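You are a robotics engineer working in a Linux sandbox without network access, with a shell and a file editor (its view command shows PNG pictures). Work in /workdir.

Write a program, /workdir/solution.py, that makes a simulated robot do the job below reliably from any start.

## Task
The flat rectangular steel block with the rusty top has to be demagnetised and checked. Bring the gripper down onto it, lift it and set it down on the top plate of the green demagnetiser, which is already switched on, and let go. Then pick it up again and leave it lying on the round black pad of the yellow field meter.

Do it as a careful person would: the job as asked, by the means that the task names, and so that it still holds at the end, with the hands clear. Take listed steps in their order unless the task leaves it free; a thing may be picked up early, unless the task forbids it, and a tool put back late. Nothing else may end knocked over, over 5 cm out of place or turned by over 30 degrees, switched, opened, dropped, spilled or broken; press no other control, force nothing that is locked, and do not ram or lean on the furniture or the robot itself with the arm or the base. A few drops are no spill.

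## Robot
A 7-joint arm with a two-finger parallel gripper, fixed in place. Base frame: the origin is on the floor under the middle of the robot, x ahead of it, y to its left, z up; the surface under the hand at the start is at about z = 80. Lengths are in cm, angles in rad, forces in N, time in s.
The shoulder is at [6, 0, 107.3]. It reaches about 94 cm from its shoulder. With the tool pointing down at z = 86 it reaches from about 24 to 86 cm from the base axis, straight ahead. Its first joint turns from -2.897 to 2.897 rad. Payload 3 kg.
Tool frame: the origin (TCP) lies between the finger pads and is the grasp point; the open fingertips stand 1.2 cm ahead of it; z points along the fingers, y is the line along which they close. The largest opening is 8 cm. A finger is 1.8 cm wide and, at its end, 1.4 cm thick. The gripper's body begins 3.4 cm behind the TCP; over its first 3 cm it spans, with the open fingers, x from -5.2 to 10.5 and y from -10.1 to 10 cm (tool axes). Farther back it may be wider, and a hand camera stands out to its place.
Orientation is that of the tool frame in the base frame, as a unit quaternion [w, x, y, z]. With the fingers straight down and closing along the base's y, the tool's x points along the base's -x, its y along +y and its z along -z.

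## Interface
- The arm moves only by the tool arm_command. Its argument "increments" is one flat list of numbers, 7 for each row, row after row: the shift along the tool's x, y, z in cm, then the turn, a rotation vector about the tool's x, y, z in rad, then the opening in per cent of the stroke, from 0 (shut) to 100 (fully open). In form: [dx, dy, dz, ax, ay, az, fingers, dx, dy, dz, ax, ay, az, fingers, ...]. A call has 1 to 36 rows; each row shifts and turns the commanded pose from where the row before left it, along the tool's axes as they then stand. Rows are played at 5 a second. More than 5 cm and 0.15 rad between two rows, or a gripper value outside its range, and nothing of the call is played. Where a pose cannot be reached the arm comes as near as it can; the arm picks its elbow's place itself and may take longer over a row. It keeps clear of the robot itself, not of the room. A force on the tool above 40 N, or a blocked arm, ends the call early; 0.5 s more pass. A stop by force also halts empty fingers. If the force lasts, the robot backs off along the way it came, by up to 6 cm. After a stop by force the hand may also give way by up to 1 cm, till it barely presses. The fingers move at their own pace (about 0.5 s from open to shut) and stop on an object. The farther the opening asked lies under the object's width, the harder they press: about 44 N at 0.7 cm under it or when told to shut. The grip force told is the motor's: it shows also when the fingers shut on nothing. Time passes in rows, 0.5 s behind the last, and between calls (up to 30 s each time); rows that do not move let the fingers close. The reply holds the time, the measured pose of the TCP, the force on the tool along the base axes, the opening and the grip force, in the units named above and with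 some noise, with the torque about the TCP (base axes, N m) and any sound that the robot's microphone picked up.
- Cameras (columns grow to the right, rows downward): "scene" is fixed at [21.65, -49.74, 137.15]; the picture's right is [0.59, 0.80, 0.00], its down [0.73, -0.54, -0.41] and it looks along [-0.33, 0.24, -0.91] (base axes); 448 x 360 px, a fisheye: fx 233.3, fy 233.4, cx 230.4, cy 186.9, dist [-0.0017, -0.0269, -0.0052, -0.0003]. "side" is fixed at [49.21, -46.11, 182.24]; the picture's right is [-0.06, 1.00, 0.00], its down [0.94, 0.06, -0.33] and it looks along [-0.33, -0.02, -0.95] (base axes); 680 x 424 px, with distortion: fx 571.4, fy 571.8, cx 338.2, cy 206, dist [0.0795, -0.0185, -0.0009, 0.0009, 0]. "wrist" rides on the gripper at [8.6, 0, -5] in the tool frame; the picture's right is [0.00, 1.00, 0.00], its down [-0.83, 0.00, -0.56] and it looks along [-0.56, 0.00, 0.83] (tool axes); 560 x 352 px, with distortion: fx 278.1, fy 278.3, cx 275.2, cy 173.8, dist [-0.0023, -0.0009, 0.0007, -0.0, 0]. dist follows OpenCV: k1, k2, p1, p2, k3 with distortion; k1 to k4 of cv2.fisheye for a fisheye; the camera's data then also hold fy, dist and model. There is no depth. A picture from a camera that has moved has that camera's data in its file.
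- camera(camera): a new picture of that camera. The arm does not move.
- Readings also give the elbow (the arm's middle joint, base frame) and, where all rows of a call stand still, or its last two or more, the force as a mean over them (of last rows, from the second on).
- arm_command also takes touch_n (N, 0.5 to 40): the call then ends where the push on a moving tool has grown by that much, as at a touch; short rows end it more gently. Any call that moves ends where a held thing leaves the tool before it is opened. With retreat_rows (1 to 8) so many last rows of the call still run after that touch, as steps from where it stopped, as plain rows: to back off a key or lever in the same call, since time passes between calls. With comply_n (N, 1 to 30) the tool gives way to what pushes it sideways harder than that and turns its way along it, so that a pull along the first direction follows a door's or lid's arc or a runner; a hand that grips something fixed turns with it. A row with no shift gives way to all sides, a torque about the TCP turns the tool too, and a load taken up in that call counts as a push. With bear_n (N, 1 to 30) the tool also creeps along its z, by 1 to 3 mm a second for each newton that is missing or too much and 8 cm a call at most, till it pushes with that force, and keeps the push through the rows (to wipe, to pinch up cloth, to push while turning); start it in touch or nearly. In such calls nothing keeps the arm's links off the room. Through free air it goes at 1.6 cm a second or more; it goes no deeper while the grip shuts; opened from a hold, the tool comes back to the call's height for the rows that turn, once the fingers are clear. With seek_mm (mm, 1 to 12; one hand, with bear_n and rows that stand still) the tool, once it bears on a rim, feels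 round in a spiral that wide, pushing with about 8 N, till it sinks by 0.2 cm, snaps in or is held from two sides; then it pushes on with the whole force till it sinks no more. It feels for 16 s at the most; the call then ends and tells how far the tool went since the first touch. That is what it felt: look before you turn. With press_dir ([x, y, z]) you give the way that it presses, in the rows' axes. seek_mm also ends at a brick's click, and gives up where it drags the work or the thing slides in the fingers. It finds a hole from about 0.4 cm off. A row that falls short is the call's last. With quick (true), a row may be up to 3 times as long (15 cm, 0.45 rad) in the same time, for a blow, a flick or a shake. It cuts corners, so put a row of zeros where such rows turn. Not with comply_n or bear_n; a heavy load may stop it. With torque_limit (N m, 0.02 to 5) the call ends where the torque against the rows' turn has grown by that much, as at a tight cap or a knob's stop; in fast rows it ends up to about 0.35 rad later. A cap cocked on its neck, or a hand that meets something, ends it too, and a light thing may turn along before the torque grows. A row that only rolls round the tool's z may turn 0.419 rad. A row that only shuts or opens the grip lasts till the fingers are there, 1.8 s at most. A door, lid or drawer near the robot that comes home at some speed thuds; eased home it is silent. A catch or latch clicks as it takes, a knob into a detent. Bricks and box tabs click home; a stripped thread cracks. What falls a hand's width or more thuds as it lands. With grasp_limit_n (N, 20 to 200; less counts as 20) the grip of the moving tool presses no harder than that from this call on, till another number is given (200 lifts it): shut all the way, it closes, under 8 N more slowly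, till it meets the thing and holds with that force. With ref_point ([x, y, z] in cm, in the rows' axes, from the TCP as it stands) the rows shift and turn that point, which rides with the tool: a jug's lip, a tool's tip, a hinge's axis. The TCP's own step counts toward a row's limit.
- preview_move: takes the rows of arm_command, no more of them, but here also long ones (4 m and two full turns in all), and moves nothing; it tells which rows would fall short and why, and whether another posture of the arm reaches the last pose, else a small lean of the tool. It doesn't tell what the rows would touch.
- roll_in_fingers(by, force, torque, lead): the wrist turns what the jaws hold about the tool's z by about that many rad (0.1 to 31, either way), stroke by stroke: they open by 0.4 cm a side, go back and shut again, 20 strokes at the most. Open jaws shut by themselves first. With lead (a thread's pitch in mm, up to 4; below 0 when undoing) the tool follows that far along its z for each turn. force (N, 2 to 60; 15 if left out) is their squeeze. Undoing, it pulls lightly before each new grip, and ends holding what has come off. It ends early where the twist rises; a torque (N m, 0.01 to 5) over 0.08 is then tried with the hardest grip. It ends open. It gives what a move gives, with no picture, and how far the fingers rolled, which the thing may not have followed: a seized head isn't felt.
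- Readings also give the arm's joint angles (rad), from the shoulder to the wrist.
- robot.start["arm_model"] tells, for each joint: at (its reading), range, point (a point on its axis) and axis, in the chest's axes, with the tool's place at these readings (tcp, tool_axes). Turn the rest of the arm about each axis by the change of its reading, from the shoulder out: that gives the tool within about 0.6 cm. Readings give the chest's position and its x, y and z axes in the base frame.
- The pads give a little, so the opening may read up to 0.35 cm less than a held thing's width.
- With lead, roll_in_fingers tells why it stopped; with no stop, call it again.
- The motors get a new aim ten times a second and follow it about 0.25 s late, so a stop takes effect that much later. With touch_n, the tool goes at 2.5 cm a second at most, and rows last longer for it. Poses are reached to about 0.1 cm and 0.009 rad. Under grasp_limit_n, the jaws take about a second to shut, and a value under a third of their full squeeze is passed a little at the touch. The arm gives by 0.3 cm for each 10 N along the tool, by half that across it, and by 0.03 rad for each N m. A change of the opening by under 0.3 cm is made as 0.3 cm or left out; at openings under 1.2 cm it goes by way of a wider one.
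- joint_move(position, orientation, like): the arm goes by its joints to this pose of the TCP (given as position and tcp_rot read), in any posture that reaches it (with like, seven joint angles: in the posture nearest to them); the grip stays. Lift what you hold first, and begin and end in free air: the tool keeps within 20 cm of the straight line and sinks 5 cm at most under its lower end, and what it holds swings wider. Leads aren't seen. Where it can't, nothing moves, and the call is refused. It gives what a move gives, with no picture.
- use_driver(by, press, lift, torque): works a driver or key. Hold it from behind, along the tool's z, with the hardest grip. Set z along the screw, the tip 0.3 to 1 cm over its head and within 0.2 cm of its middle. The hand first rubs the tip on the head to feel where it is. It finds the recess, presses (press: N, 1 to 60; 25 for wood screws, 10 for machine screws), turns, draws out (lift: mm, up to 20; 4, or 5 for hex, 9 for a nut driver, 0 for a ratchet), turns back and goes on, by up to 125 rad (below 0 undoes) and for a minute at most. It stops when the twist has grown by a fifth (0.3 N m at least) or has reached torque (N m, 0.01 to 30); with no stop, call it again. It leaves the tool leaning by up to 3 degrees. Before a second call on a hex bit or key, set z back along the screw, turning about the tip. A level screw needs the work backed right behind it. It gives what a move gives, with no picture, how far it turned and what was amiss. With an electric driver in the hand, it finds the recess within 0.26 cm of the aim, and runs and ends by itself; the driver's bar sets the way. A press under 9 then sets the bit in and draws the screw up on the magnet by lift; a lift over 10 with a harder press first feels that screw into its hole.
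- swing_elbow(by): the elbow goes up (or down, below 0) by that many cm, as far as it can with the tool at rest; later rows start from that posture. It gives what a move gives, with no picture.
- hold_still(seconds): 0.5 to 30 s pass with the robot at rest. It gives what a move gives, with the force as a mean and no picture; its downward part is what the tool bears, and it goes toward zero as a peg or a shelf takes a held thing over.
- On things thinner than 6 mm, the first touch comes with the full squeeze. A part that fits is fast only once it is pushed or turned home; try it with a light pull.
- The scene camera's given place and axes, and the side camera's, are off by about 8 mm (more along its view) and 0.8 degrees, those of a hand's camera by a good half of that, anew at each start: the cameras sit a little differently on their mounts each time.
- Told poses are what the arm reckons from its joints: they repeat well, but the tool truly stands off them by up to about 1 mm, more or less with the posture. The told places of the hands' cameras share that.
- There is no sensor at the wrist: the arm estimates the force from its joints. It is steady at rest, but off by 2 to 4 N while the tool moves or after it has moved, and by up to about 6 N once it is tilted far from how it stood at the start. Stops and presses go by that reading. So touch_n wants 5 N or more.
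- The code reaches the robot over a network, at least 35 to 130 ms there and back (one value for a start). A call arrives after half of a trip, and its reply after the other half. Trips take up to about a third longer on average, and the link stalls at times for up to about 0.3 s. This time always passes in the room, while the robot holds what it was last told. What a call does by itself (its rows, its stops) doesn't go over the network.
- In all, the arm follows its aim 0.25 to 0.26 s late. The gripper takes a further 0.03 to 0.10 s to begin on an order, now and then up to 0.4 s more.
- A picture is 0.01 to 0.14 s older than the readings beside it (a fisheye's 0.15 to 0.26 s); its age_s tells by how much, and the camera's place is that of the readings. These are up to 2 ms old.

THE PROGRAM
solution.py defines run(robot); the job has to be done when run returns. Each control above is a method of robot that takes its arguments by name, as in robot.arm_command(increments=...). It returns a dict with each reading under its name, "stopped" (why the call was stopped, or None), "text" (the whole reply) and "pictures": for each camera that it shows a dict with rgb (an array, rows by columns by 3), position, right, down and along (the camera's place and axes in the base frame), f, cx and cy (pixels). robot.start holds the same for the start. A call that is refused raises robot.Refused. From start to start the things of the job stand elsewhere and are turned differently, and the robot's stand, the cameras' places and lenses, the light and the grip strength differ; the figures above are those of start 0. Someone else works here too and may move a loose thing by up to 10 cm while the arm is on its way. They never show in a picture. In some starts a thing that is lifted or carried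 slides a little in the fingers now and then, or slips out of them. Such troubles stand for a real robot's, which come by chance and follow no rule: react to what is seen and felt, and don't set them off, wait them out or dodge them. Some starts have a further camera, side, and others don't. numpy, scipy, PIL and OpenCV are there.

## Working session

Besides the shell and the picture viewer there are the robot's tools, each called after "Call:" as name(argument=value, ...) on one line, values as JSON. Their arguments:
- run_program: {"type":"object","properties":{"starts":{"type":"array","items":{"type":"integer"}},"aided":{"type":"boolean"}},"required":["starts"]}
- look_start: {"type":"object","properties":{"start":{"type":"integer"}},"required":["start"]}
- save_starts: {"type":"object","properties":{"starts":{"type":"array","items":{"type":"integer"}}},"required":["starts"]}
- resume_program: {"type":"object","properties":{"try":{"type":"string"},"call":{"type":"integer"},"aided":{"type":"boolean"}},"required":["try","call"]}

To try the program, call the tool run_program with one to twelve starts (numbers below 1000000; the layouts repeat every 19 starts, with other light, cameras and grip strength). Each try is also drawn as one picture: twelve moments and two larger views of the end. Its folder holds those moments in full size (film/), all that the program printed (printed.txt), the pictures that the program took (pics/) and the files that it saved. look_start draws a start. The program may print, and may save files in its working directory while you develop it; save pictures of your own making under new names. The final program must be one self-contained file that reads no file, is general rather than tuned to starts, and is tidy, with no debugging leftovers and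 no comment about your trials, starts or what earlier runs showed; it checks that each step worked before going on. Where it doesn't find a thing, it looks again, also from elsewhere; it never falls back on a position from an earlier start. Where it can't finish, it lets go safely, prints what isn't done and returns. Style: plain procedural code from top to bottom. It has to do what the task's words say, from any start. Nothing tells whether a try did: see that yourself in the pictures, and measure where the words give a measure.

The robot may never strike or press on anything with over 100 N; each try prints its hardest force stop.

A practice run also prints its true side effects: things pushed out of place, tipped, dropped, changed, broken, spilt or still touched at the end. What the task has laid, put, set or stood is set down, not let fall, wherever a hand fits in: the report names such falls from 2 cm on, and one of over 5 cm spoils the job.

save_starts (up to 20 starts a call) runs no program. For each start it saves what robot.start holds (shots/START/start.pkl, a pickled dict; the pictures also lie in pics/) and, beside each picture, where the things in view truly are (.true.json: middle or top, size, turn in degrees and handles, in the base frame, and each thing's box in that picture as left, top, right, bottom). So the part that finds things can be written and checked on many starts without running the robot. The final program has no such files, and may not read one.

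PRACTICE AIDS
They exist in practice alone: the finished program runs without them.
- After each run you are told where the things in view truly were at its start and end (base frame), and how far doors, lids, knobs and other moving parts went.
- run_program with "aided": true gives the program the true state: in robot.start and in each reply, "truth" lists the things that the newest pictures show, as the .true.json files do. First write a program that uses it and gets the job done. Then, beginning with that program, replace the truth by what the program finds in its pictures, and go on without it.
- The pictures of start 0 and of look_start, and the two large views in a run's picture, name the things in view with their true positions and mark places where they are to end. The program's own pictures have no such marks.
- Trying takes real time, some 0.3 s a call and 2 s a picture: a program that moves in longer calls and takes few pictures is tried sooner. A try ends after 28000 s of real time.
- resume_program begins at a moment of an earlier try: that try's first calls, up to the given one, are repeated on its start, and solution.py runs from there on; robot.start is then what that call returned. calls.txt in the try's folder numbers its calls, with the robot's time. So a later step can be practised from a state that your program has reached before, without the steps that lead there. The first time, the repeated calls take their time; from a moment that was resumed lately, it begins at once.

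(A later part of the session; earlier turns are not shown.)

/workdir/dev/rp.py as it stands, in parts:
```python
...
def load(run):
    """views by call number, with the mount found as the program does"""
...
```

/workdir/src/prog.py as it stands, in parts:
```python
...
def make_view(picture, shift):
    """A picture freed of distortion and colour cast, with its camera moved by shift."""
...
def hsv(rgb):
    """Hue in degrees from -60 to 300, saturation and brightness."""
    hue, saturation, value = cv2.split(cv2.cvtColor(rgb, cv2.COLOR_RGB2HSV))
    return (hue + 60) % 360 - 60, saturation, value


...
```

View /workdir/dev/a.png

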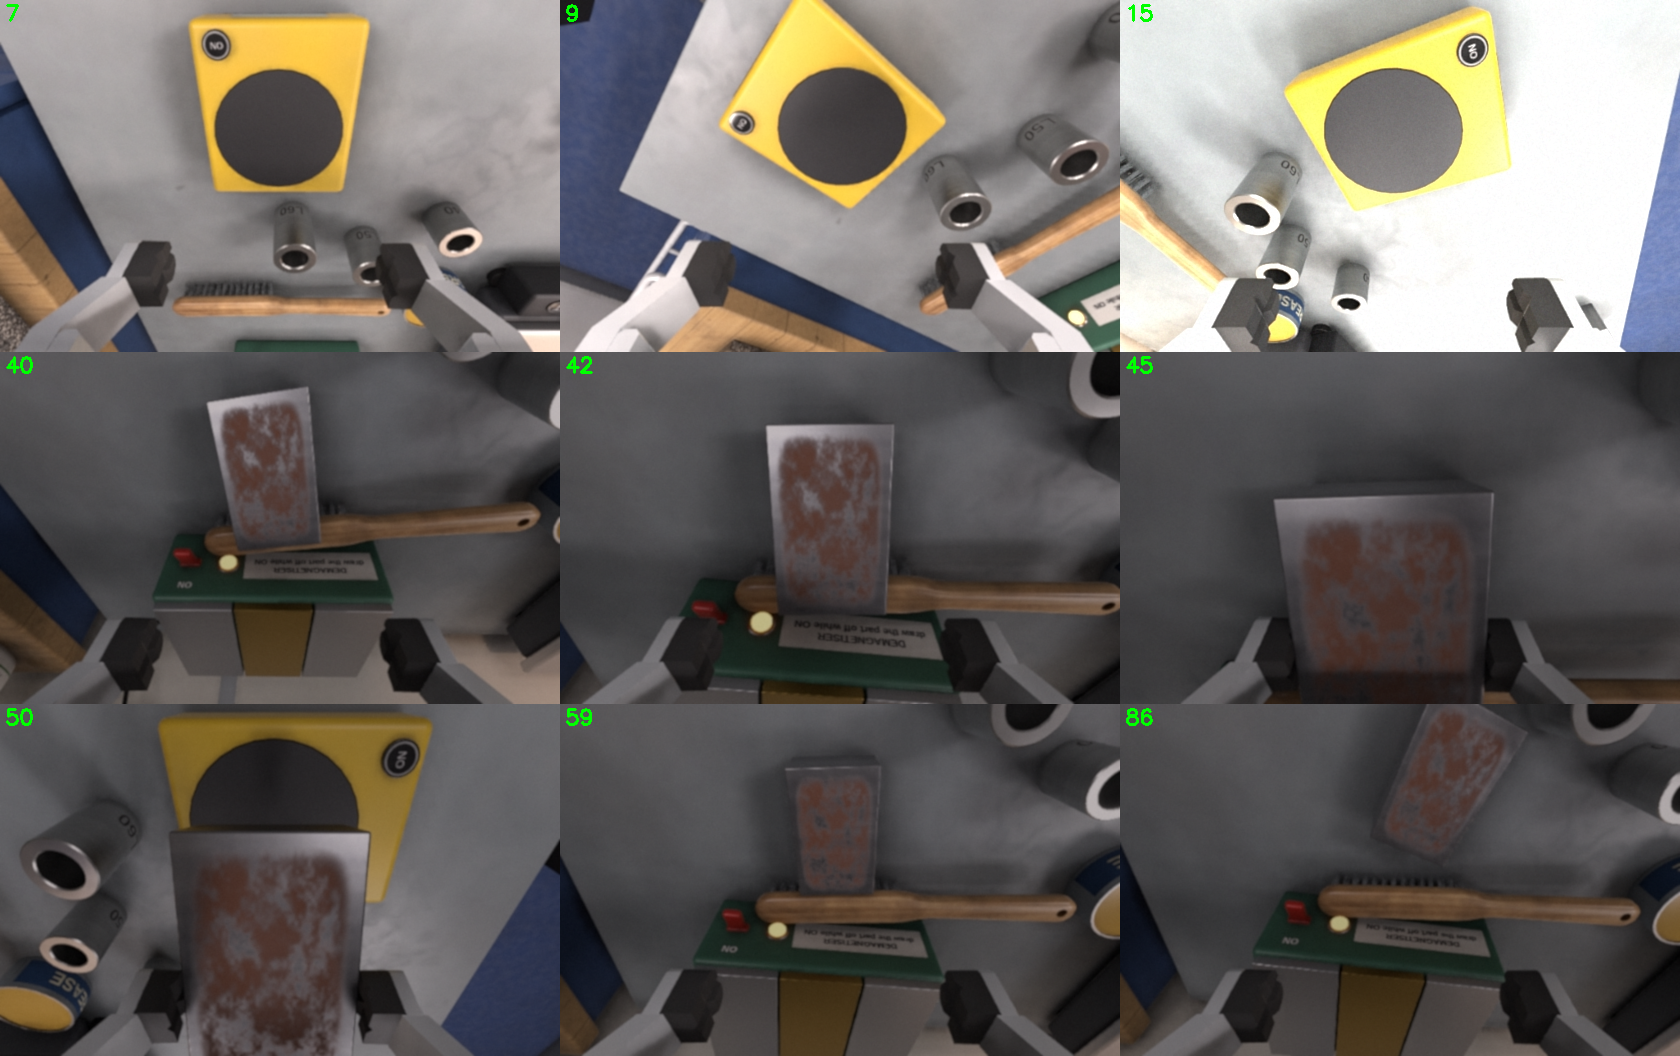

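```bash
cd /workdir; ls; cat src/prog.py
```

```text
dev
pics
runs
shots
solution.py
src
start0
"""Set the rusty steel block on the demagnetiser, let go, then lay it on the field meter's pad.

Everything is found with the wrist camera. Lengths are in cm, angles in rad, forces in N.
"""
import cv2
import numpy as np
from scipy import ndimage
from scipy.optimize import least_squares
from scipy.spatial.transform import Rotation

UP = np.array([0.0, 0.0, 1.0])
SHOULDER = np.array([6.0, 0.0, 0.0])  # the foot of the first joint's axis
BENCH_Z = 80.0
BLOCK = np.array([10.0, 6.0, 3.5])
PLATE_Z = BENCH_Z + 8.5
STRIP = np.array([13.8, 6.0])  # the brown strip across the demagnetiser's plate
PAD_Z = BENCH_Z + 4.2
PAD_RADIUS = 4.64
CARRY_Z = PLATE_Z + 5.0
TRAVEL_Z = PLATE_Z + 8.0  # above what stands on the bench, with the wrist under any shelf
GRIP_ABOVE = 0.3  # the block hangs steadier with its middle a little under the pads
OPEN, SHUT = 100.0, 0.0
TRIES = 8


# Geometry

def heading(yaw):
    return np.array([np.cos(yaw), np.sin(yaw), 0.0])


def wrap(angle, period=2 * np.pi):
    return (angle + period / 2) % period - period / 2


def azimuth(point):
    return np.arctan2(point[1] - SHOULDER[1], point[0] - SHOULDER[0])


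def gap_between(a, b):
    """The level distance between two points."""
    return np.linalg.norm((a - b)[:2])


def at_height(point, z):
    return np.array([point[0], point[1], z])


def level_axes(yaw):
    return Rotation.from_euler("z", yaw).as_matrix()


def tool_axes(yaw, lean):
    """Fingers down and closing across the heading, their tips leaning along it."""
    return Rotation.from_euler("ZY", [yaw, np.pi - lean]).as_matrix()


def lean_to_reach(*points):
    return np.clip(0.03 * (max(gap_between(point, SHOULDER) for point in points) - 76.5), 0.0, 0.2)


# Pictures

def make_view(picture, shift):
    """A picture freed of distortion and colour cast, with its camera moved by shift."""
    lens = np.array([[picture["f"], 0, picture["cx"]], [0, picture.get("fy", picture["f"]), picture["cy"]], [0, 0, 1]])
    rgb = cv2.undistort(np.ascontiguousarray(picture["rgb"]), lens, np.array(picture.get("dist", np.zeros(5)), float))
    rgb = cv2.GaussianBlur(rgb.astype(np.float32), (0, 0), 0.8) + 1
    top = rgb.max(axis=2)
    grey = (rgb.min(axis=2) > 0.75 * top) & (top > 50) & (top < 245)
    if grey.sum() > 1000:
        rgb /= np.median(rgb[grey] / rgb[grey].mean(axis=1, keepdims=True), axis=0)
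    tone = np.log(rgb + 20)
    return {"rgb": rgb,
            "slopes": [cv2.Sobel(tone, cv2.CV_32F, dx, 1 - dx) / 8 for dx in (1, 0)],
            "matrix": lens @ np.array([picture["right"], picture["down"], picture["along"]], float),
            "eye": np.array(picture["position"], float) + shift}


def project(view, points):
    rays = (points - view["eye"]) @ view["matrix"].T
    return rays[..., :2] / np.maximum(rays[..., 2:], 1e-3)


def on_plane(view, pixels, z):
    rays = np.concatenate([pixels, np.ones(pixels.shape[:-1] + (1,))], axis=-1) @ np.linalg.inv(view["matrix"]).T
    return view["eye"] + rays * (z - view["eye"][2]) / np.minimum(rays[..., 2:], -1e-3)


def sample(image, pixels):
    """The image at pixels (rows by columns by 2); zero outside it."""
    return cv2.remap(image, np.clip(pixels, -9, 9999).astype(np.float32), None, cv2.INTER_LINEAR)


def hsv(rgb):
    """Hue in degrees from -60 to 300, saturation and brightness."""
    hue, saturation, value = cv2.split(cv2.cvtColor(rgb, cv2.COLOR_RGB2HSV))
    return (hue + 60) % 360 - 60, saturation, value


def rectangle(points, z):
    """The smallest rectangle round points of a level plane; its yaw is that of the long side."""
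    (x, y), (a, b), turn = cv2.minAreaRect(points[:, :2].astype(np.float32))
    return {"centre": np.array([x, y, z]), "size": np.array([max(a, b), min(a, b)]),
            "yaw": np.radians(turn if a >= b else turn + 90)}


def blobs(view, mask, z, least):
    """The mask's connected parts of at least so many pixels, measured as if they lay at height z."""
    count, labels, stats, _ = cv2.connectedComponentsWithStats(mask.astype(np.uint8))
    found = []
    for i in range(1, count):
        if stats[i, cv2.CC_STAT_AREA] >= least:
            part = labels == i
            pixels = np.argwhere(part)[:, ::-1].astype(float)
            found.append({"mask": part, **rectangle(on_plane(view, pixels, z), z)})
    return found


def share(view, mask, points):
    """The share of the visible points that fall on the mask."""
    pixels = project(view, points)[None]
    seen = sample(np.ones(mask.shape, np.float32), pixels).sum()
    return sample(mask.astype(np.float32), pixels).sum() / max(seen, 0.25 * len(points))


def crossings(image, level, region):
    """Where the image crosses the level inside the region, to a fraction of a pixel."""
    points = []
    for dx, dy in ((1, 0), (0, 1)):
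        a, b = image[:image.shape[0] - dy, :image.shape[1] - dx] - level, image[dy:, dx:] - level
        rows, cols = np.nonzero((a * b < 0) & region[dy:, dx:])
        part = a[rows, cols] / (a[rows, cols] - b[rows, cols])
        points.append(np.stack([cols + dx * part, rows + dy * part], axis=1))
    return np.concatenate(points)


# Finding the things

def rim_cover(rim, centre, radius, leeway):
    """The share of a circle that the rim points run along."""
    spokes = rim - centre
    spokes = spokes[np.abs(np.linalg.norm(spokes, axis=1) - radius) < leeway]
    return len(np.unique(np.floor(np.arctan2(spokes[:, 1], spokes[:, 0]) * 18 / np.pi))) / 36


def find_pad(view):
    """The black disc in the yellow case: its centre, its apparent radius and how much of its rim shows."""
    hue, saturation, value = hsv(view["rgb"])
    yellow = (hue > 36) & (hue < 62) & (saturation > 0.5) & (value > 60)
    if yellow.sum() < 200:
        return None
    dark = (value < 0.6 * np.median(value[yellow])) & (saturation < 0.45)
    yellowness = view["rgb"][..., :2].mean(axis=2) - view["rgb"][..., 2]
    border = ndimage.binary_dilation(yellow, iterations=3) & ndimage.binary_dilation(dark, iterations=4)
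    rim = on_plane(view, crossings(yellowness, 0.5 * np.median(yellowness[yellow]), border), PAD_Z)[:, :2]
    if len(rim) < 40:
        return None
    # Every pair of rim points proposes the centre of a circle of the pad's size through both.
    a, b = rim[np.random.default_rng(0).integers(len(rim), size=(2, 1000))]
    half = np.linalg.norm(b - a, axis=1, keepdims=True) / 2 + 1e-6
    normals = (b - a)[:, ::-1] * [1, -1] / (2 * half)
    guesses = (a + b) / 2 + normals * np.sqrt(np.maximum(PAD_RADIUS ** 2 - half ** 2, 0))
    guess = max(guesses, key=lambda centre: rim_cover(rim, centre, PAD_RADIUS, 0.3))
    rim = rim[np.abs(np.linalg.norm(rim - guess, axis=1) - PAD_RADIUS) < 0.7]
    x, y, radius = least_squares(lambda p: np.linalg.norm(rim - p[:2], axis=1) - p[2], [*guess, PAD_RADIUS],
                                 loss="cauchy", f_scale=0.1).x
    centre, cover = np.array([x, y, PAD_Z]), rim_cover(rim, [x, y], radius, 0.2)
    ring = np.array([heading(turn) for turn in np.linspace(0, 2 * np.pi, 60)])
    if (abs(radius / PAD_RADIUS - 1) < 0.15 and cover > 0.35 and share(view, yellow, centre + 0.8 * radius * ring) < 0.1
            and share(view, yellow, centre + 1.1 * radius * ring) > 0.3):
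        return {"centre": centre, "radius": radius, "cover": cover}
    return None


def brown_mask(view):
    hue, saturation, value = hsv(view["rgb"])
    return ndimage.binary_opening((hue > 25) & (hue < 60) & (saturation > 0.5) & (value > 25), iterations=2)


def find_plate(view):
    """The plate, told by the brown strip between steel flanks over a green front; its yaw points away from the robot."""
    hue, saturation, _ = hsv(view["rgb"])
    green = (hue > 120) & (hue < 185) & (saturation > 0.25)
    steps = np.linspace(-1, 1, 20)[:, None]
    for strip in blobs(view, brown_mask(view), PLATE_Z - 0.2, 100):
        if np.any(np.abs(strip["size"] / STRIP - 1) > 0.25):
            continue
        centre = at_height(strip["centre"], PLATE_Z)
        yaw = azimuth(centre) + wrap(strip["yaw"] - azimuth(centre), np.pi)
        out, across = heading(yaw), heading(yaw + np.pi / 2)
        flanks = np.concatenate([centre + 5 * steps * out + side * across for side in (-5.5, 5.5)])
        front = np.concatenate([centre - 7.6 * out + 8 * steps * across - drop * UP for drop in (0.5, 1.5, 6)])
        if share(view, saturation < 0.3, flanks) > 0.6 and share(view, green, front) > 0.25:
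            return {"centre": centre, "yaw": yaw}
    return None


def plate_in_place(view, plate):
    """Whether the near end of the strip, all that shows past the held block, is where it was."""
    brown = brown_mask(view)
    out, across = heading(plate["yaw"]), heading(plate["yaw"] + np.pi / 2)
    line = plate["centre"] + np.linspace(-2.2, 2.2, 20)[:, None] * across
    return share(view, brown, line - 5.3 * out) > 0.7 and share(view, brown, line - 8.8 * out) < 0.3


def rust_patches(view, z):
    """The patches of rust, of about the size of the block's, in the picture laid onto the level plane at z."""
    span = np.arange(-70, 70, 0.25)
    points = np.stack(np.broadcast_arrays(view["eye"][0] + span, view["eye"][1] + span[:, None], z), axis=-1)
    hue, saturation, value = hsv(sample(view["rgb"], project(view, points)))
    rust = (hue > -5) & (hue < 21) & (saturation > 0.14) & (saturation < 0.55) & (value > 30)
    joined = cv2.morphologyEx(rust.astype(np.uint8), cv2.MORPH_CLOSE, cv2.getStructuringElement(cv2.MORPH_ELLIPSE, (7, 7)))
    joined = cv2.morphologyEx(joined, cv2.MORPH_OPEN, np.ones((3, 3), np.uint8))
    _, labels, stats, _ = cv2.connectedComponentsWithStats(joined)
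    patches = []
    for i in np.nonzero((stats[:, cv2.CC_STAT_AREA] > 150) & (stats[:, cv2.CC_STAT_AREA] < 900))[0]:
        part = labels == i
        patch = rectangle(points[part], z)
        if np.all(patch["size"] < BLOCK[:2]) and np.median(hue[part & rust]) < 18:
            patches.append(patch)
    return patches


def visible_edges(view, centre, axes, count=12):
    """Points along those edges of the block that face the camera, in its own axes (edges by count by 3)."""
    eye, half = (view["eye"] - centre) @ axes, BLOCK / 2 - 0.05
    edges = []
    for along, a, b in ((0, 1, 2), (1, 2, 0), (2, 0, 1)):
        for side_a, side_b in ((-1, -1), (-1, 1), (1, -1), (1, 1)):
            if side_a * eye[a] > half[a] + 0.5 or side_b * eye[b] > half[b] + 0.5:
                points = np.zeros((count, 3))
                points[:, along] = np.linspace(-0.9, 0.9, count) * half[along]
                points[:, a], points[:, b] = side_a * half[a], side_b * half[b]
                edges.append(points)
    return np.array(edges)


def edge_scores(view, edges, centres, axes):
    """For each of many poses, how clearly the edges show, and what share of them shows at all."""
    shape = (len(centres), len(edges), 2, edges.shape[1] // 2)
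    pixels = project(view, centres[:, None] + edges.reshape(-1, 3) @ axes.transpose(0, 2, 1))
    slope_x, slope_y = (sample(slope, pixels).reshape(*shape, 3).mean(axis=3) for slope in view["slopes"])
    pixels = pixels.reshape(*shape, 2)
    line = pixels[:, :, -1, -1] - pixels[:, :, 0, 0]
    length = np.linalg.norm(line, axis=-1) + 1e-6
    line = (line / length[..., None])[:, :, None, None]
    across = np.linalg.norm(slope_x * line[..., 1] - slope_y * line[..., 0], axis=-1)
    along = np.linalg.norm(slope_x * line[..., 0] + slope_y * line[..., 1], axis=-1)
    strength = np.maximum(across - along, 0)
    weight = np.sqrt(length.mean(axis=0))
    weight /= weight.sum()
    return (strength / (strength + 0.04)).mean(axis=2) @ weight, (strength > 0.016).mean(axis=2) @ weight


def fit_block(view, centre, axes, spread):
    """The block's pose near a guess, from its edges; spread says how far it may shift and turn in its own axes."""
    random = np.random.default_rng(0)
    edges = visible_edges(view, centre, axes)
    best = np.zeros((1, 6))
    for count, width in zip([5000] + 8 * [600], 0.68 ** np.arange(9)):
        draws = np.concatenate([best, best[random.integers(len(best), size=count)] + width * random.normal(size=(count, 6))])
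        moves = draws * spread
        centres = centre + moves[:, :3] @ axes.T
        turned = axes @ Rotation.from_rotvec(moves[:, 3:]).as_matrix()
        scores, shown = edge_scores(view, edges, centres, turned)
        order = np.argsort(0.002 * (draws ** 2).sum(axis=1) - scores)[:25]
        best = draws[order]
    i = order[0]
    return {"centre": centres[i], "axes": turned[i], "yaw": np.arctan2(turned[i][1, 0], turned[i][0, 0]),
            "score": scores[i], "shown": shown[i]}


def find_block(view):
    """The block lying rust up, on the bench or on anything up to the plate's height."""
    found = []
    for top in np.linspace(BENCH_Z, PLATE_Z, 7) + BLOCK[2]:
        for patch in rust_patches(view, top):
            block = fit_block(view, patch["centre"] - BLOCK[2] / 2 * UP, level_axes(patch["yaw"]), [0.6, 0.35, 0, 0, 0, 0.06])
            if block["shown"] > 0.6 and gap_between(block["centre"], SHOULDER) < 90:
                found.append(block)
    return max(found, key=lambda block: block["score"], default=None)


# Moving the arm

def position(arm):
    return np.array(arm["now"]["position"], float)


def orientation(arm):
    w, x, y, z = arm["now"]["tcp_rot"]
    return Rotation.from_quat([x, y, z, w]).as_matrix()


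def attitude(arm):
    """The tool's yaw and lean."""
    axes = orientation(arm)
    return np.arctan2(-axes[0, 1], axes[1, 1]), np.arctan2(-axes[2, 0], -axes[2, 2])


def polar(point, yaw, lean):
    """A pose as radius, azimuth, height, roll and lean, the roll being within the wrist's range."""
    roll = wrap(yaw - azimuth(point) - np.pi / 4) + np.pi / 4
    return np.array([gap_between(point, SHOULDER), azimuth(point), point[2], roll, lean])


def play(arm, rows, **options):
    for first in range(0, len(rows), 36):
        increments = [float(number) for row in rows[first:first + 36] for number in row]
        arm["now"] = arm["robot"].arm_command(increments=increments, **options)
        if arm["now"]["stopped"]:
            return


def move(arm, target, yaw, lean, step=3.5, **options):
    """Go smoothly to a pose along an arc round the shoulder; tells whether the tool got there."""
    point, axes = position(arm), orientation(arm)
    begin = polar(point, *attitude(arm))
    change = polar(target, yaw, lean) - begin
    length = np.linalg.norm(change[:3] * [1, begin[0] + max(change[0], 0), 1])
    turn = np.hypot(change[1] + change[3], change[4])
    ramp = (np.arange(np.ceil(max(length / step, turn / 0.13)) + 3) + 0.5) / 3
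    speeds = np.minimum(np.minimum(ramp, ramp[::-1]), 1)
    rows = []
    for part in np.cumsum(speeds) / speeds.sum():
        radius, bearing, z, roll, tilt = begin + part * change
        next_point, next_axes = SHOULDER + radius * heading(bearing) + z * UP, tool_axes(bearing + roll, tilt)
        rows.append([*(next_point - point) @ axes, *Rotation.from_matrix(axes.T @ next_axes).as_rotvec(), arm["fingers"]])
        point, axes = next_point, next_axes
    play(arm, rows, **options)
    return np.linalg.norm(position(arm) - target) < 0.7


def shift(arm, target, **options):
    """Go to a point without turning the tool."""
    return move(arm, target, *attitude(arm), **options)


def travel(arm, target, yaw, lean):
    """Take the empty hand to a pose: straight to the travelling height, across at it, then straight on to the pose."""
    if min(position(arm)[2], target[2]) < TRAVEL_Z + 5:
        if abs(position(arm)[2] - TRAVEL_Z) > 1.5:
            shift(arm, at_height(position(arm), TRAVEL_Z))
        if abs(target[2] - TRAVEL_Z) > 1.5:
            move(arm, at_height(target, TRAVEL_Z), yaw, lean)
    return move(arm, target, yaw, lean)


def set_fingers(arm, *openings):
    arm["fingers"] = openings[-1]
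    play(arm, [[0] * 6 + [opening] for opening in openings])


def holding(arm):
    """Whether something is between the shut fingers; a slack grip is shut again first."""
    if arm["fingers"] == SHUT and arm["now"]["finger_force"] < 10:
        set_fingers(arm, SHUT, SHUT, SHUT)
    return arm["fingers"] == SHUT and arm["now"]["finger_gap"] > 1


def release(arm):
    """Ease the grip, then open it."""
    opening = arm["now"]["finger_gap"] / 8 * OPEN
    set_fingers(arm, *np.clip([opening - 1, opening + 5, OPEN], SHUT, OPEN))


def rise(arm):
    shift(arm, at_height(position(arm), TRAVEL_Z), step=2.5)


def look(arm):
    picture = arm["robot"].camera(camera="wrist")["pictures"]["wrist"]
    return make_view(picture, orientation(arm) @ arm["mount"])


# Looking for the things

def search(arm, finders, near):
    """Look over the bench from two rings round the robot until each finder has found its thing.

    The search spreads from the direction of the point near, and later from the things found so far.
    """
    found = {}
    for radius, z, lean in ((32, 112, 0.03), (27, 119, 0.15)):
        bearings = [bearing for bearing in azimuth(near) + 0.5 * np.arange(-4, 5) if abs(bearing) < 2.6]
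        while bearings and len(found) < len(finders):
            focus = azimuth(np.mean([thing["centre"] for thing in found.values()] or [near], axis=0))
            bearing = bearings.pop(np.argmin(np.abs(np.array(bearings) - focus)))
            travel(arm, SHOULDER + radius * heading(bearing) + z * UP, bearing, lean)
            view = look(arm)
            for name, finder in finders.items():
                thing = found.get(name) or finder(view)
                if thing:
                    found[name] = thing
    if len(found) < len(finders):
        raise RuntimeError("found no " + " and no ".join(name for name in finders if name not in found))
    return found


def measure_pad(arm, centre):
    """The pad from close by. Three views with the hand turned also tell how far the camera sits off its told place."""
    for _ in range(3):
        terms, sightings = [], []
        for turn in (0.0, -0.9, 0.9):
            travel(arm, at_height(centre, TRAVEL_Z), azimuth(centre) + turn, 0.0)
            view = look(arm)
            pad = find_pad(view)
            if not pad or pad["cover"] < 0.7:
                break
            centre = pad["centre"]
            sightings.append(view["eye"] + (centre - view["eye"]) * PAD_RADIUS / pad["radius"] - PAD_Z * UP)
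            terms.append(np.hstack([np.eye(3)[:, :2], -orientation(arm)]))
        else:
            terms, sightings = np.vstack(terms), np.concatenate(sightings)
            unknowns = np.linalg.lstsq(terms, sightings, rcond=None)[0]
            if np.abs(terms @ unknowns - sightings).max() < 0.15:
                arm["mount"] = arm["mount"] + unknowns[2:]
                return {"centre": at_height(unknowns, PAD_Z)}
        centre = search(arm, {"pad": find_pad}, centre)["pad"]["centre"]
    raise RuntimeError("the views of the pad do not agree")


def measure_plate(arm, rough):
    """The plate from close by."""
    for _ in range(3):
        for back in (9.0, 13.0):
            travel(arm, at_height(rough["centre"] - back * heading(rough["yaw"]), TRAVEL_Z), rough["yaw"], 0.16)
            plate = find_plate(look(arm))
            if plate:
                return plate
        rough = search(arm, {"plate": find_plate}, rough["centre"])["plate"]
    raise RuntimeError("the plate does not show from close by")


def spot_block(arm):
    """Look for the block under the hand, then from farther back, then from all round."""
    here = position(arm)
    block = find_block(look(arm))
    for back in (6.0, 16.0):
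        if not block and gap_between(here, SHOULDER) - back > 28:
            stand = at_height(here - back * heading(azimuth(here)), TRAVEL_Z)
            travel(arm, stand, azimuth(here), lean_to_reach(stand))
            block = find_block(look(arm))
    return block or search(arm, {"block": find_block}, here)["block"]


def hover_over(arm, block, goal, other_way):
    """Bring the open fingers over the block, following it until two looks in a row agree.

    Gives the block as last seen, and the yaw and lean at which to grip it so that the goal is within reach.
    """
    for _ in range(TRIES):
        centre = block["centre"]
        roll = wrap(block["yaw"] - azimuth(centre), np.pi)
        if other_way and roll < 0.35 and lean_to_reach(centre) == 0:
            roll += np.pi
        yaw, lean = azimuth(centre) + roll, lean_to_reach(centre, goal["centre"])
        back = -tool_axes(yaw, lean)[:, 2]
        hover = centre + 7 * back
        if gap_between(position(arm), hover) > 3 or abs(wrap(attitude(arm)[0] - yaw)) > 0.3:
            travel(arm, hover + max(TRAVEL_Z - hover[2], 0) * back, yaw, lean)
        else:
            move(arm, hover, yaw, lean)
        block = spot_block(arm)
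        turned = wrap(block["yaw"] - yaw, np.pi)
        if np.linalg.norm(position(arm) - hover) < 0.7 and np.linalg.norm(block["centre"] - centre) < 0.5 and abs(turned) < 0.06:
            return block, yaw + turned, lean
    raise RuntimeError("the hand could not be brought over the block")


def block_in_hand(arm):
    """The held block's pose as the camera sees it."""
    centre, axes = position(arm) - GRIP_ABOVE * UP, level_axes(attitude(arm)[0])
    return fit_block(look(arm), centre, axes, [0.6, 0.1, 0.5, 0, 0.12, 0.01])


# Handling the block

def grip(arm, block, yaw, lean):
    """Go down round the block and shut the fingers; tells whether they hold it across its middle."""
    target = block["centre"] + GRIP_ABOVE * UP
    move(arm, target, yaw, lean, step=0.7, touch_n=8)
    if position(arm)[2] > target[2] + 1.4:
        return False
    for _ in range(3):
        set_fingers(arm, SHUT, SHUT, SHUT)
        if abs(arm["now"]["finger_gap"] - BLOCK[1]) > 0.5:
            break
        off_middle = (block_in_hand(arm)["centre"] - position(arm)) @ heading(yaw)
        if abs(off_middle) < 0.6:
            return True
        release(arm)
        shift(arm, position(arm) + off_middle * heading(yaw), step=0.5, touch_n=8)
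    release(arm)
    return False


def pick_up(arm, block, goal):
    """Grip the block and lift it; tells whether it hangs in the fingers."""
    for other_way in (False, False, True, False, True):
        block, yaw, lean = hover_over(arm, block, goal, other_way)
        if grip(arm, block, yaw, lean):
            arm["taken_from"] = (position(arm), yaw, lean)
            return carry(arm, at_height(position(arm), max(CARRY_Z, position(arm)[2] + 2.5)), yaw, step=1.5)
        rise(arm)
        block = spot_block(arm)
    raise RuntimeError("the block could not be gripped")


def carry(arm, target, yaw, step=2.5):
    """Take the block to a point; tells whether it got there. If not, the hand ends open and clear."""
    arrived = move(arm, target, yaw, arm["taken_from"][2], step)
    if arrived and holding(arm):
        return True
    let_go(arm)
    return False


def lower(arm, z):
    """Lower the block until something bears it, no farther than onto height z; tells whether that was felt."""
    shift(arm, at_height(position(arm), z + 1.2), step=0.25, touch_n=10)
    return bool(arm["now"]["stopped"]) and holding(arm)


def let_go(arm):
    """Put the block, if it is still held, back where it was taken from, and leave the hand open and clear."""
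    if holding(arm) and arm["taken_from"]:
        point, yaw, lean = arm["taken_from"]
        shift(arm, at_height(position(arm), CARRY_Z), step=2.5)
        for target in (at_height(point, CARRY_Z), point + 2 * UP):
            if holding(arm):
                move(arm, target, yaw, lean, step=2.5)
        if holding(arm):
            lower(arm, BENCH_Z)
    release(arm)
    rise(arm)


def above(arm, goal):
    """The place for the tool that has the block, however it has slid in the fingers, just over the goal's middle."""
    held = block_in_hand(arm)
    depth = np.abs(held["axes"][2]) @ BLOCK / 2
    return goal["centre"] + position(arm) - held["centre"] + (depth + 2.5) * UP


def in_front_of(plate):
    return at_height(plate["centre"] - 20 * heading(plate["yaw"]), CARRY_Z)


def carry_to_plate(arm, plate):
    """Bring the block over the plate from its front, and see that the plate is still there."""
    if gap_between(position(arm), plate["centre"]) > 20 and not carry(arm, in_front_of(plate), plate["yaw"]):
        return False
    if not carry(arm, above(arm, plate), plate["yaw"]):
        return False
    if plate_in_place(look(arm), plate):
        return True
    let_go(arm)
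    plate.update(measure_plate(arm, plate))
    return False


def carry_to_pad(arm, plate, pad):
    """Draw the block off the plate and bring it over the pad, which is looked at again on the way.

    The block comes to lie across the meter, well away from the key in its corner.
    """
    if gap_between(position(arm), plate["centre"]) < 20 and not carry(arm, in_front_of(plate), plate["yaw"]):
        return False
    yaw = plate["yaw"] + np.pi / 2
    for ahead in (2.0, 2.0, 8.0, -4.0):
        if not carry(arm, at_height(pad["centre"] + ahead * heading(yaw), CARRY_Z), yaw):
            return False
        seen = find_pad(look(arm))
        if seen:
            moved = gap_between(seen["centre"], pad["centre"])
            pad.update(seen)
            if moved < 0.5:
                return carry(arm, above(arm, pad), yaw)
    let_go(arm)
    pad.update(measure_pad(arm, pad["centre"]))
    return False


def set_down(arm, goal):
    """Set the block down and let go; tells whether it was borne at the goal's height."""
    z = goal["centre"][2]
    if not lower(arm, z) or position(arm)[2] > z + BLOCK[2] + 1.2:
        let_go(arm)
        return False
    release(arm)
    rise(arm)
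    return True


def lies_on(block, goal, leeway):
    underside = block["centre"] - BLOCK[2] / 2 * UP
    return gap_between(underside, goal["centre"]) < leeway and abs(underside[2] - goal["centre"][2]) < 1


# The job

def do_job(arm, steps):
    """Do the steps, striking each off once it is seen to have worked. After a slip or a miss the step begins again."""
    rough = search(arm, {"pad": find_pad, "plate": find_plate, "block": find_block}, position(arm))
    pad = measure_pad(arm, rough["pad"]["centre"])
    plate = measure_plate(arm, rough["plate"])
    travel(arm, at_height(in_front_of(plate), TRAVEL_Z), plate["yaw"], 0.0)
    block = rough["block"]

    for _ in range(TRIES):
        placed = pick_up(arm, block, plate) and carry_to_plate(arm, plate) and set_down(arm, plate)
        block = spot_block(arm)
        if placed and lies_on(block, plate, 2.5):
            break
    else:
        raise RuntimeError("every try at the demagnetiser failed")
    print("Done:", steps.pop(0))

    for _ in range(TRIES):
        placed = pick_up(arm, block, pad) and carry_to_pad(arm, plate, pad) and set_down(arm, pad)
        block = spot_block(arm)
        if placed and lies_on(block, find_pad(look(arm)) or pad, 1.5):
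            break
    else:
        raise RuntimeError("every try at the field meter failed")
    shift(arm, position(arm) + 8 * UP)
    print("Done:", steps.pop(0))


def run(robot):
    arm = {"robot": robot, "now": robot.start, "fingers": OPEN,
           "mount": np.zeros(3),  # how far the wrist camera sits off its told place, in the tool's axes
           "taken_from": None}  # the tool's point, yaw and lean at the last grip
    steps = ["set the block on the demagnetiser and let go", "leave the block on the field meter's pad"]
    try:
        do_job(arm, steps)
    except (RuntimeError, robot.Refused) as trouble:
        print(f"Stopped: {trouble}. Not done: {'; '.join(steps)}.")
        if arm["fingers"] == SHUT:
            let_go(arm)
        elif position(arm)[2] < TRAVEL_Z - 1:
            rise(arm)
```

```bash
cd /workdir; cat dev/build.sh dev/wrapper.py dev/rp.py dev/rm.py dev/sum.sh dev/t_pad2.py; ls runs | tail -40
```

```text
#!/bin/bash
cd /workdir
if [ "$1" = clean ]; then cp src/prog.py solution.py; else cat src/prog.py dev/wrapper.py > solution.py; fi
python3 -c "import solution" && rm -rf __pycache__


import pickle as _pickle, inspect as _inspect
_LOG = []
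_REC = []
def _fmt(x):
    if isinstance(x, dict): return {k: _fmt(v) for k, v in x.items() if k in ("centre", "yaw", "score", "shown", "cover", "size")}
    if isinstance(x, (np.ndarray, float, np.floating)): return np.round(x, 2).tolist()
    return x
def _spy(name):
    f = globals()[name]
    def g(*a, **k):
        r = f(*a, **k)
        extra = ''
        if isinstance(r, dict) and 'axes' in r: extra = ' up %s' % np.round(r['axes'][2], 2).tolist()
        _LOG.append('      %s -> %s%s' % (name, _fmt(r), extra)); return r
    globals()[name] = g
for _n in ("find_pad", "find_plate", "find_block", "block_in_hand", "plate_in_place", "measure_pad", "grip", "pick_up", "carry_to_plate", "carry_to_pad", "set_down", "lower", "find_fallen_block", "turn_over"):
    if _n in globals(): _spy(_n)
class _Proxy:
    def __init__(s, robot): s.r = robot; s.start = robot.start; s.Refused = robot.Refused; s.n = 0
    def __getattr__(s, name):
        def call(**k):
            r = getattr(s.r, name)(**k); s.n += 1; _REC.append((name, k, r))
            who = '/'.join(f.function for f in _inspect.stack(0)[1:6][::-1] if f.function not in ('g', 'play', 'run', 'do_job', '<module>'))
            if name == 'camera': _LOG.append('%3d pic %s' % (s.n, who))
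            else: _LOG.append('%3d t%.0f %s %s F%s gap %.2f/%.0f %s %s' % (s.n, r['time_s'], who, r['position'], np.round(r['force']).tolist(), r['finger_gap'], r['finger_force'], (r['stopped'] or '')[:70], r.get('sound', '') or ''))
            if name == 'camera' and r.get('truth'):
                t = r['truth']; t = t['things'] if isinstance(t, dict) else t
                for b in t:
                    if b['name'] == 'flat steel block': _LOG.append('      TRUE %s yaw %.2f tilt %s' % (b['centre'], np.radians(b['yaw']), b['tilt']))
            return r
        return call
_run = run
def run(robot):
    try: _run(_Proxy(robot))
    finally:
        open('log.txt', 'w').write('\n'.join(_LOG) + '\n'); _pickle.dump((robot.start, _REC), open('rec.pkl', 'wb'))
import sys,pickle,glob,re,numpy as np
sys.path.insert(0,'/workdir/src')
from prog import *
def load(run):
    """views by call number, with the mount found as the program does"""
    start,rec=pickle.load(open(run+'/rec.pkl','rb'));log=open(run+'/log.txt').read().split('\n')
    tags={int(l.split()[0]):l.split()[2] for l in log if re.match(r'\s*\d+ pic',l)}
    now=start;out={};cal=[]
    for i,(name,k,r) in enumerate(rec,1):
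        if name!='camera': now=r
        else: out[i]=dict(tag=tags[i],pic=r['pictures']['wrist'],arm={'now':now})
    A=[];b=[]
    for d in [d for d in out.values() if d['tag'].endswith('_pad/look') and 'carry' not in d['tag']][:3]:
        v=make_view(d['pic'],0);p=find_pad(v);b.append(v['eye']+(p['centre']-v['eye'])*PAD_RADIUS/p['radius']-PAD_Z*UP);A.append(np.hstack([np.eye(3)[:,:2],-orientation(d['arm'])]))
    m=np.linalg.lstsq(np.vstack(A),np.concatenate(b),rcond=None)[0][2:]
    for d in out.values(): d['view']=lambda d=d: make_view(d['pic'],orientation(d['arm'])@m)
    return out
"""python3 dev/rm.py run_dir n1 n2 ... -> dev/a.png (call numbers of log.txt)"""
import sys,pickle,cv2,numpy as np
ims=[];rec=None
for a in sys.argv[1:]:
    if not a.isdigit(): rec=pickle.load(open(a+'/rec.pkl','rb'))[1];continue
    im=np.ascontiguousarray(rec[int(a)-1][2]['pictures']['wrist']['rgb'][...,::-1]);im=cv2.resize(im,(560,352));cv2.putText(im,a,(5,20),0,0.7,(0,255,0),2);ims.append(im)
while len(ims)%3: ims.append(ims[0]*0)
cv2.imwrite('/workdir/dev/a.png',np.vstack([np.hstack(ims[i:i+3]) for i in range(0,len(ims),3)]))
#!/bin/bash
# short digest of the dev logs of a batch
for d in /workdir/runs/$1_start*; do echo "== $(basename $d)"; grep -n "stopped\|-> False\|None" $d/log.txt | grep -v "find_pad -> None\|find_plate -> None\|lower/shift/move.*force on the tool changed" | cut -c1-170 | head -${2:-8}; done
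import sys;sys.path.insert(0,'/workdir/dev')
from rp import *
from data import runs,shots
import collections,time
CAL=pickle.load(open('/workdir/dev/cal.pkl','rb'))
for run in sorted(glob.glob('/workdir/runs/007_*')):
    for i,d in list((i,d) for i,d in load(run).items() if d['tag']=='carry_to_pad/look')[:4]:
        t0=time.time();p=find_pad(d['view']());print(run[-3:],i,p and (p['centre'].round(2).tolist(),round(p['cover'],2)),round(time.time()-t0,2))
E=collections.defaultdict(list)
for name,D in runs():
    t=[d['truth']['field meter pad']['top'] for d in D if d['tag']=='cal'][0]
    for d in D:
        p=find_pad(make_view(d['pic'],d['R']@CAL[name]))
        E[d['tag']].append(p and '%.1f/%.2f'%(np.linalg.norm(p['centre']-t),p['cover']))
for k,e in E.items(): print(k,len(e),' '.join(x for x in e if x))
for i,pic,T,seen in shots():
    p=find_pad(make_view(pic,0));print(i,None if p is None else '%.1f/%.2f'%(np.linalg.norm(p['centre']-T['field meter pad']['top']),p['cover']),end='; ')
002_start3
003_start10
003_start3
003_start4
003_start5
004_start5
005_start19
005_start20
005_start21
005_start22
005_start25
005_start27
005_start31
005_start32
005_start34
005_start36
007_start114
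007_start120
007_start126
007_start127
008_start115
008_start116
008_start117
008_start118
008_start119
008_start121
008_start122
008_start123
009_start124
009_start125
009_start127
009_start128
009_start129
009_start130
009_start131
009_start132
009_start133
009_start31
```

```bash
cd /workdir; grep -n "pic\|find_pad" runs/009_start31/log.txt | head -40; grep -n "pic\|find_pad" runs/009_start132/log.txt | head -60
cat > dev/dbg_pad.py <<'E'
import sys;sys.path.insert(0,'/workdir/src')
import pickle
from prog import *
ims=[]
rec=None
for a in sys.argv[1:]:
    if not a.isdigit(): rec=pickle.load(open(a+'/rec.pkl','rb'))[1];continue
    view=make_view(rec[int(a)-1][2]['pictures']['wrist'],0)
    hue, saturation, value = hsv(view["rgb"])
    yellow = (hue > 36) & (hue < 62) & (saturation > 0.5) & (value > 60)
    dark = (value < 0.6 * np.median(value[yellow])) & (saturation < 0.45)
    im=np.clip(view['rgb'],0,255).astype(np.uint8)[...,::-1].copy()
    m=np.zeros_like(im);m[yellow]=(0,255,255);m[dark]=(255,0,0)
    s=cv2.cvtColor((saturation*255).astype(np.uint8),cv2.COLOR_GRAY2BGR)
    print(a,np.median(value[yellow]),np.percentile(saturation[yellow],[10,50,90]),np.percentile(hue[yellow],[10,50,90]))
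    ims.append(np.hstack([im,m,s]))
cv2.imwrite('/workdir/dev/a.png',np.vstack(ims))
E
python3 dev/dbg_pad.py runs/009_start31 7 9 runs/009_start132 15
```

```text
2:  2 pic search/look
3:      find_pad -> {'centre': [41.13, -0.17, 84.2], 'cover': 1.0}
7:  4 pic search/look
11:  7 pic measure_pad/look
12:      find_pad -> {'centre': [40.96, -0.02, 84.2], 'cover': 0.89}
14:  9 pic measure_pad/look
15:      find_pad -> {'centre': [41.47, 0.13, 84.2], 'cover': 0.64}
18: 12 pic measure_pad/search/look
19:      find_pad -> {'centre': [41.02, -0.01, 84.2], 'cover': 1.0}
22: 15 pic measure_pad/look
23:      find_pad -> {'centre': [40.96, -0.02, 84.2], 'cover': 1.0}
25: 17 pic measure_pad/look
26:      find_pad -> {'centre': [41.45, 0.13, 84.2], 'cover': 0.64}
29: 20 pic measure_pad/search/look
30:      find_pad -> {'centre': [41.04, -0.03, 84.2], 'cover': 1.0}
33: 23 pic measure_pad/look
34:      find_pad -> {'centre': [40.98, -0.02, 84.2], 'cover': 1.0}
36: 25 pic measure_pad/look
37:      find_pad -> {'centre': [41.44, 0.17, 84.2], 'cover': 0.69}
40: 28 pic measure_pad/search/look
41:      find_pad -> {'centre': [41.04, -0.0, 84.2], 'cover': 1.0}
2:  2 pic search/look
3:      find_pad -> None
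7:  4 pic search/look
8:      find_pad -> None
12:  6 pic search/look
13:      find_pad -> {'centre': [44.7, 13.19, 84.2], 'cover': 0.69}
17:  8 pic search/look
21: 11 pic measure_pad/look
22:      find_pad -> {'centre': [45.01, 13.19, 84.2], 'cover': 0.86}
24: 13 pic measure_pad/look
25:      find_pad -> {'centre': [44.91, 13.17, 84.2], 'cover': 1.0}
27: 15 pic measure_pad/look
28:      find_pad -> {'centre': [45.07, 13.3, 84.2], 'cover': 0.39}
31: 18 pic measure_pad/search/look
32:      find_pad -> {'centre': [44.76, 13.07, 84.2], 'cover': 0.97}
35: 21 pic measure_pad/look
36:      find_pad -> {'centre': [45.03, 13.18, 84.2], 'cover': 0.83}
38: 23 pic measure_pad/look
39:      find_pad -> {'centre': [44.91, 13.2, 84.2], 'cover': 1.0}
41: 25 pic measure_pad/look
42:      find_pad -> {'centre': [45.07, 13.3, 84.2], 'cover': 0.39}
45: 28 pic measure_pad/search/look
46:      find_pad -> {'centre': [44.77, 13.08, 84.2], 'cover': 0.94}
49: 31 pic measure_pad/look
50:      find_pad -> {'centre': [45.0, 13.18, 84.2], 'cover': 0.86}
52: 33 pic measure_pad/look
53:      find_pad -> {'centre': [44.9, 13.18, 84.2], 'cover': 1.0}
55: 35 pic measure_pad/look
56:      find_pad -> {'centre': [45.08, 13.3, 84.2], 'cover': 0.47}
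59: 38 pic measure_pad/search/look
60:      find_pad -> {'centre': [44.76, 13.09, 84.2], 'cover': 0.94}
7 244.62708 [0.59837096 0.67477709 0.70572042] [43.23732452 44.04109955 45.47175598]
9 250.09555 [0.52798202 0.60627359 0.70159134] [43.76570892 48.32839966 54.92283936]
15 254.17957 [0.51043719 0.54421848 0.64549559] [44.44282532 59.6129303  59.93083191]
```

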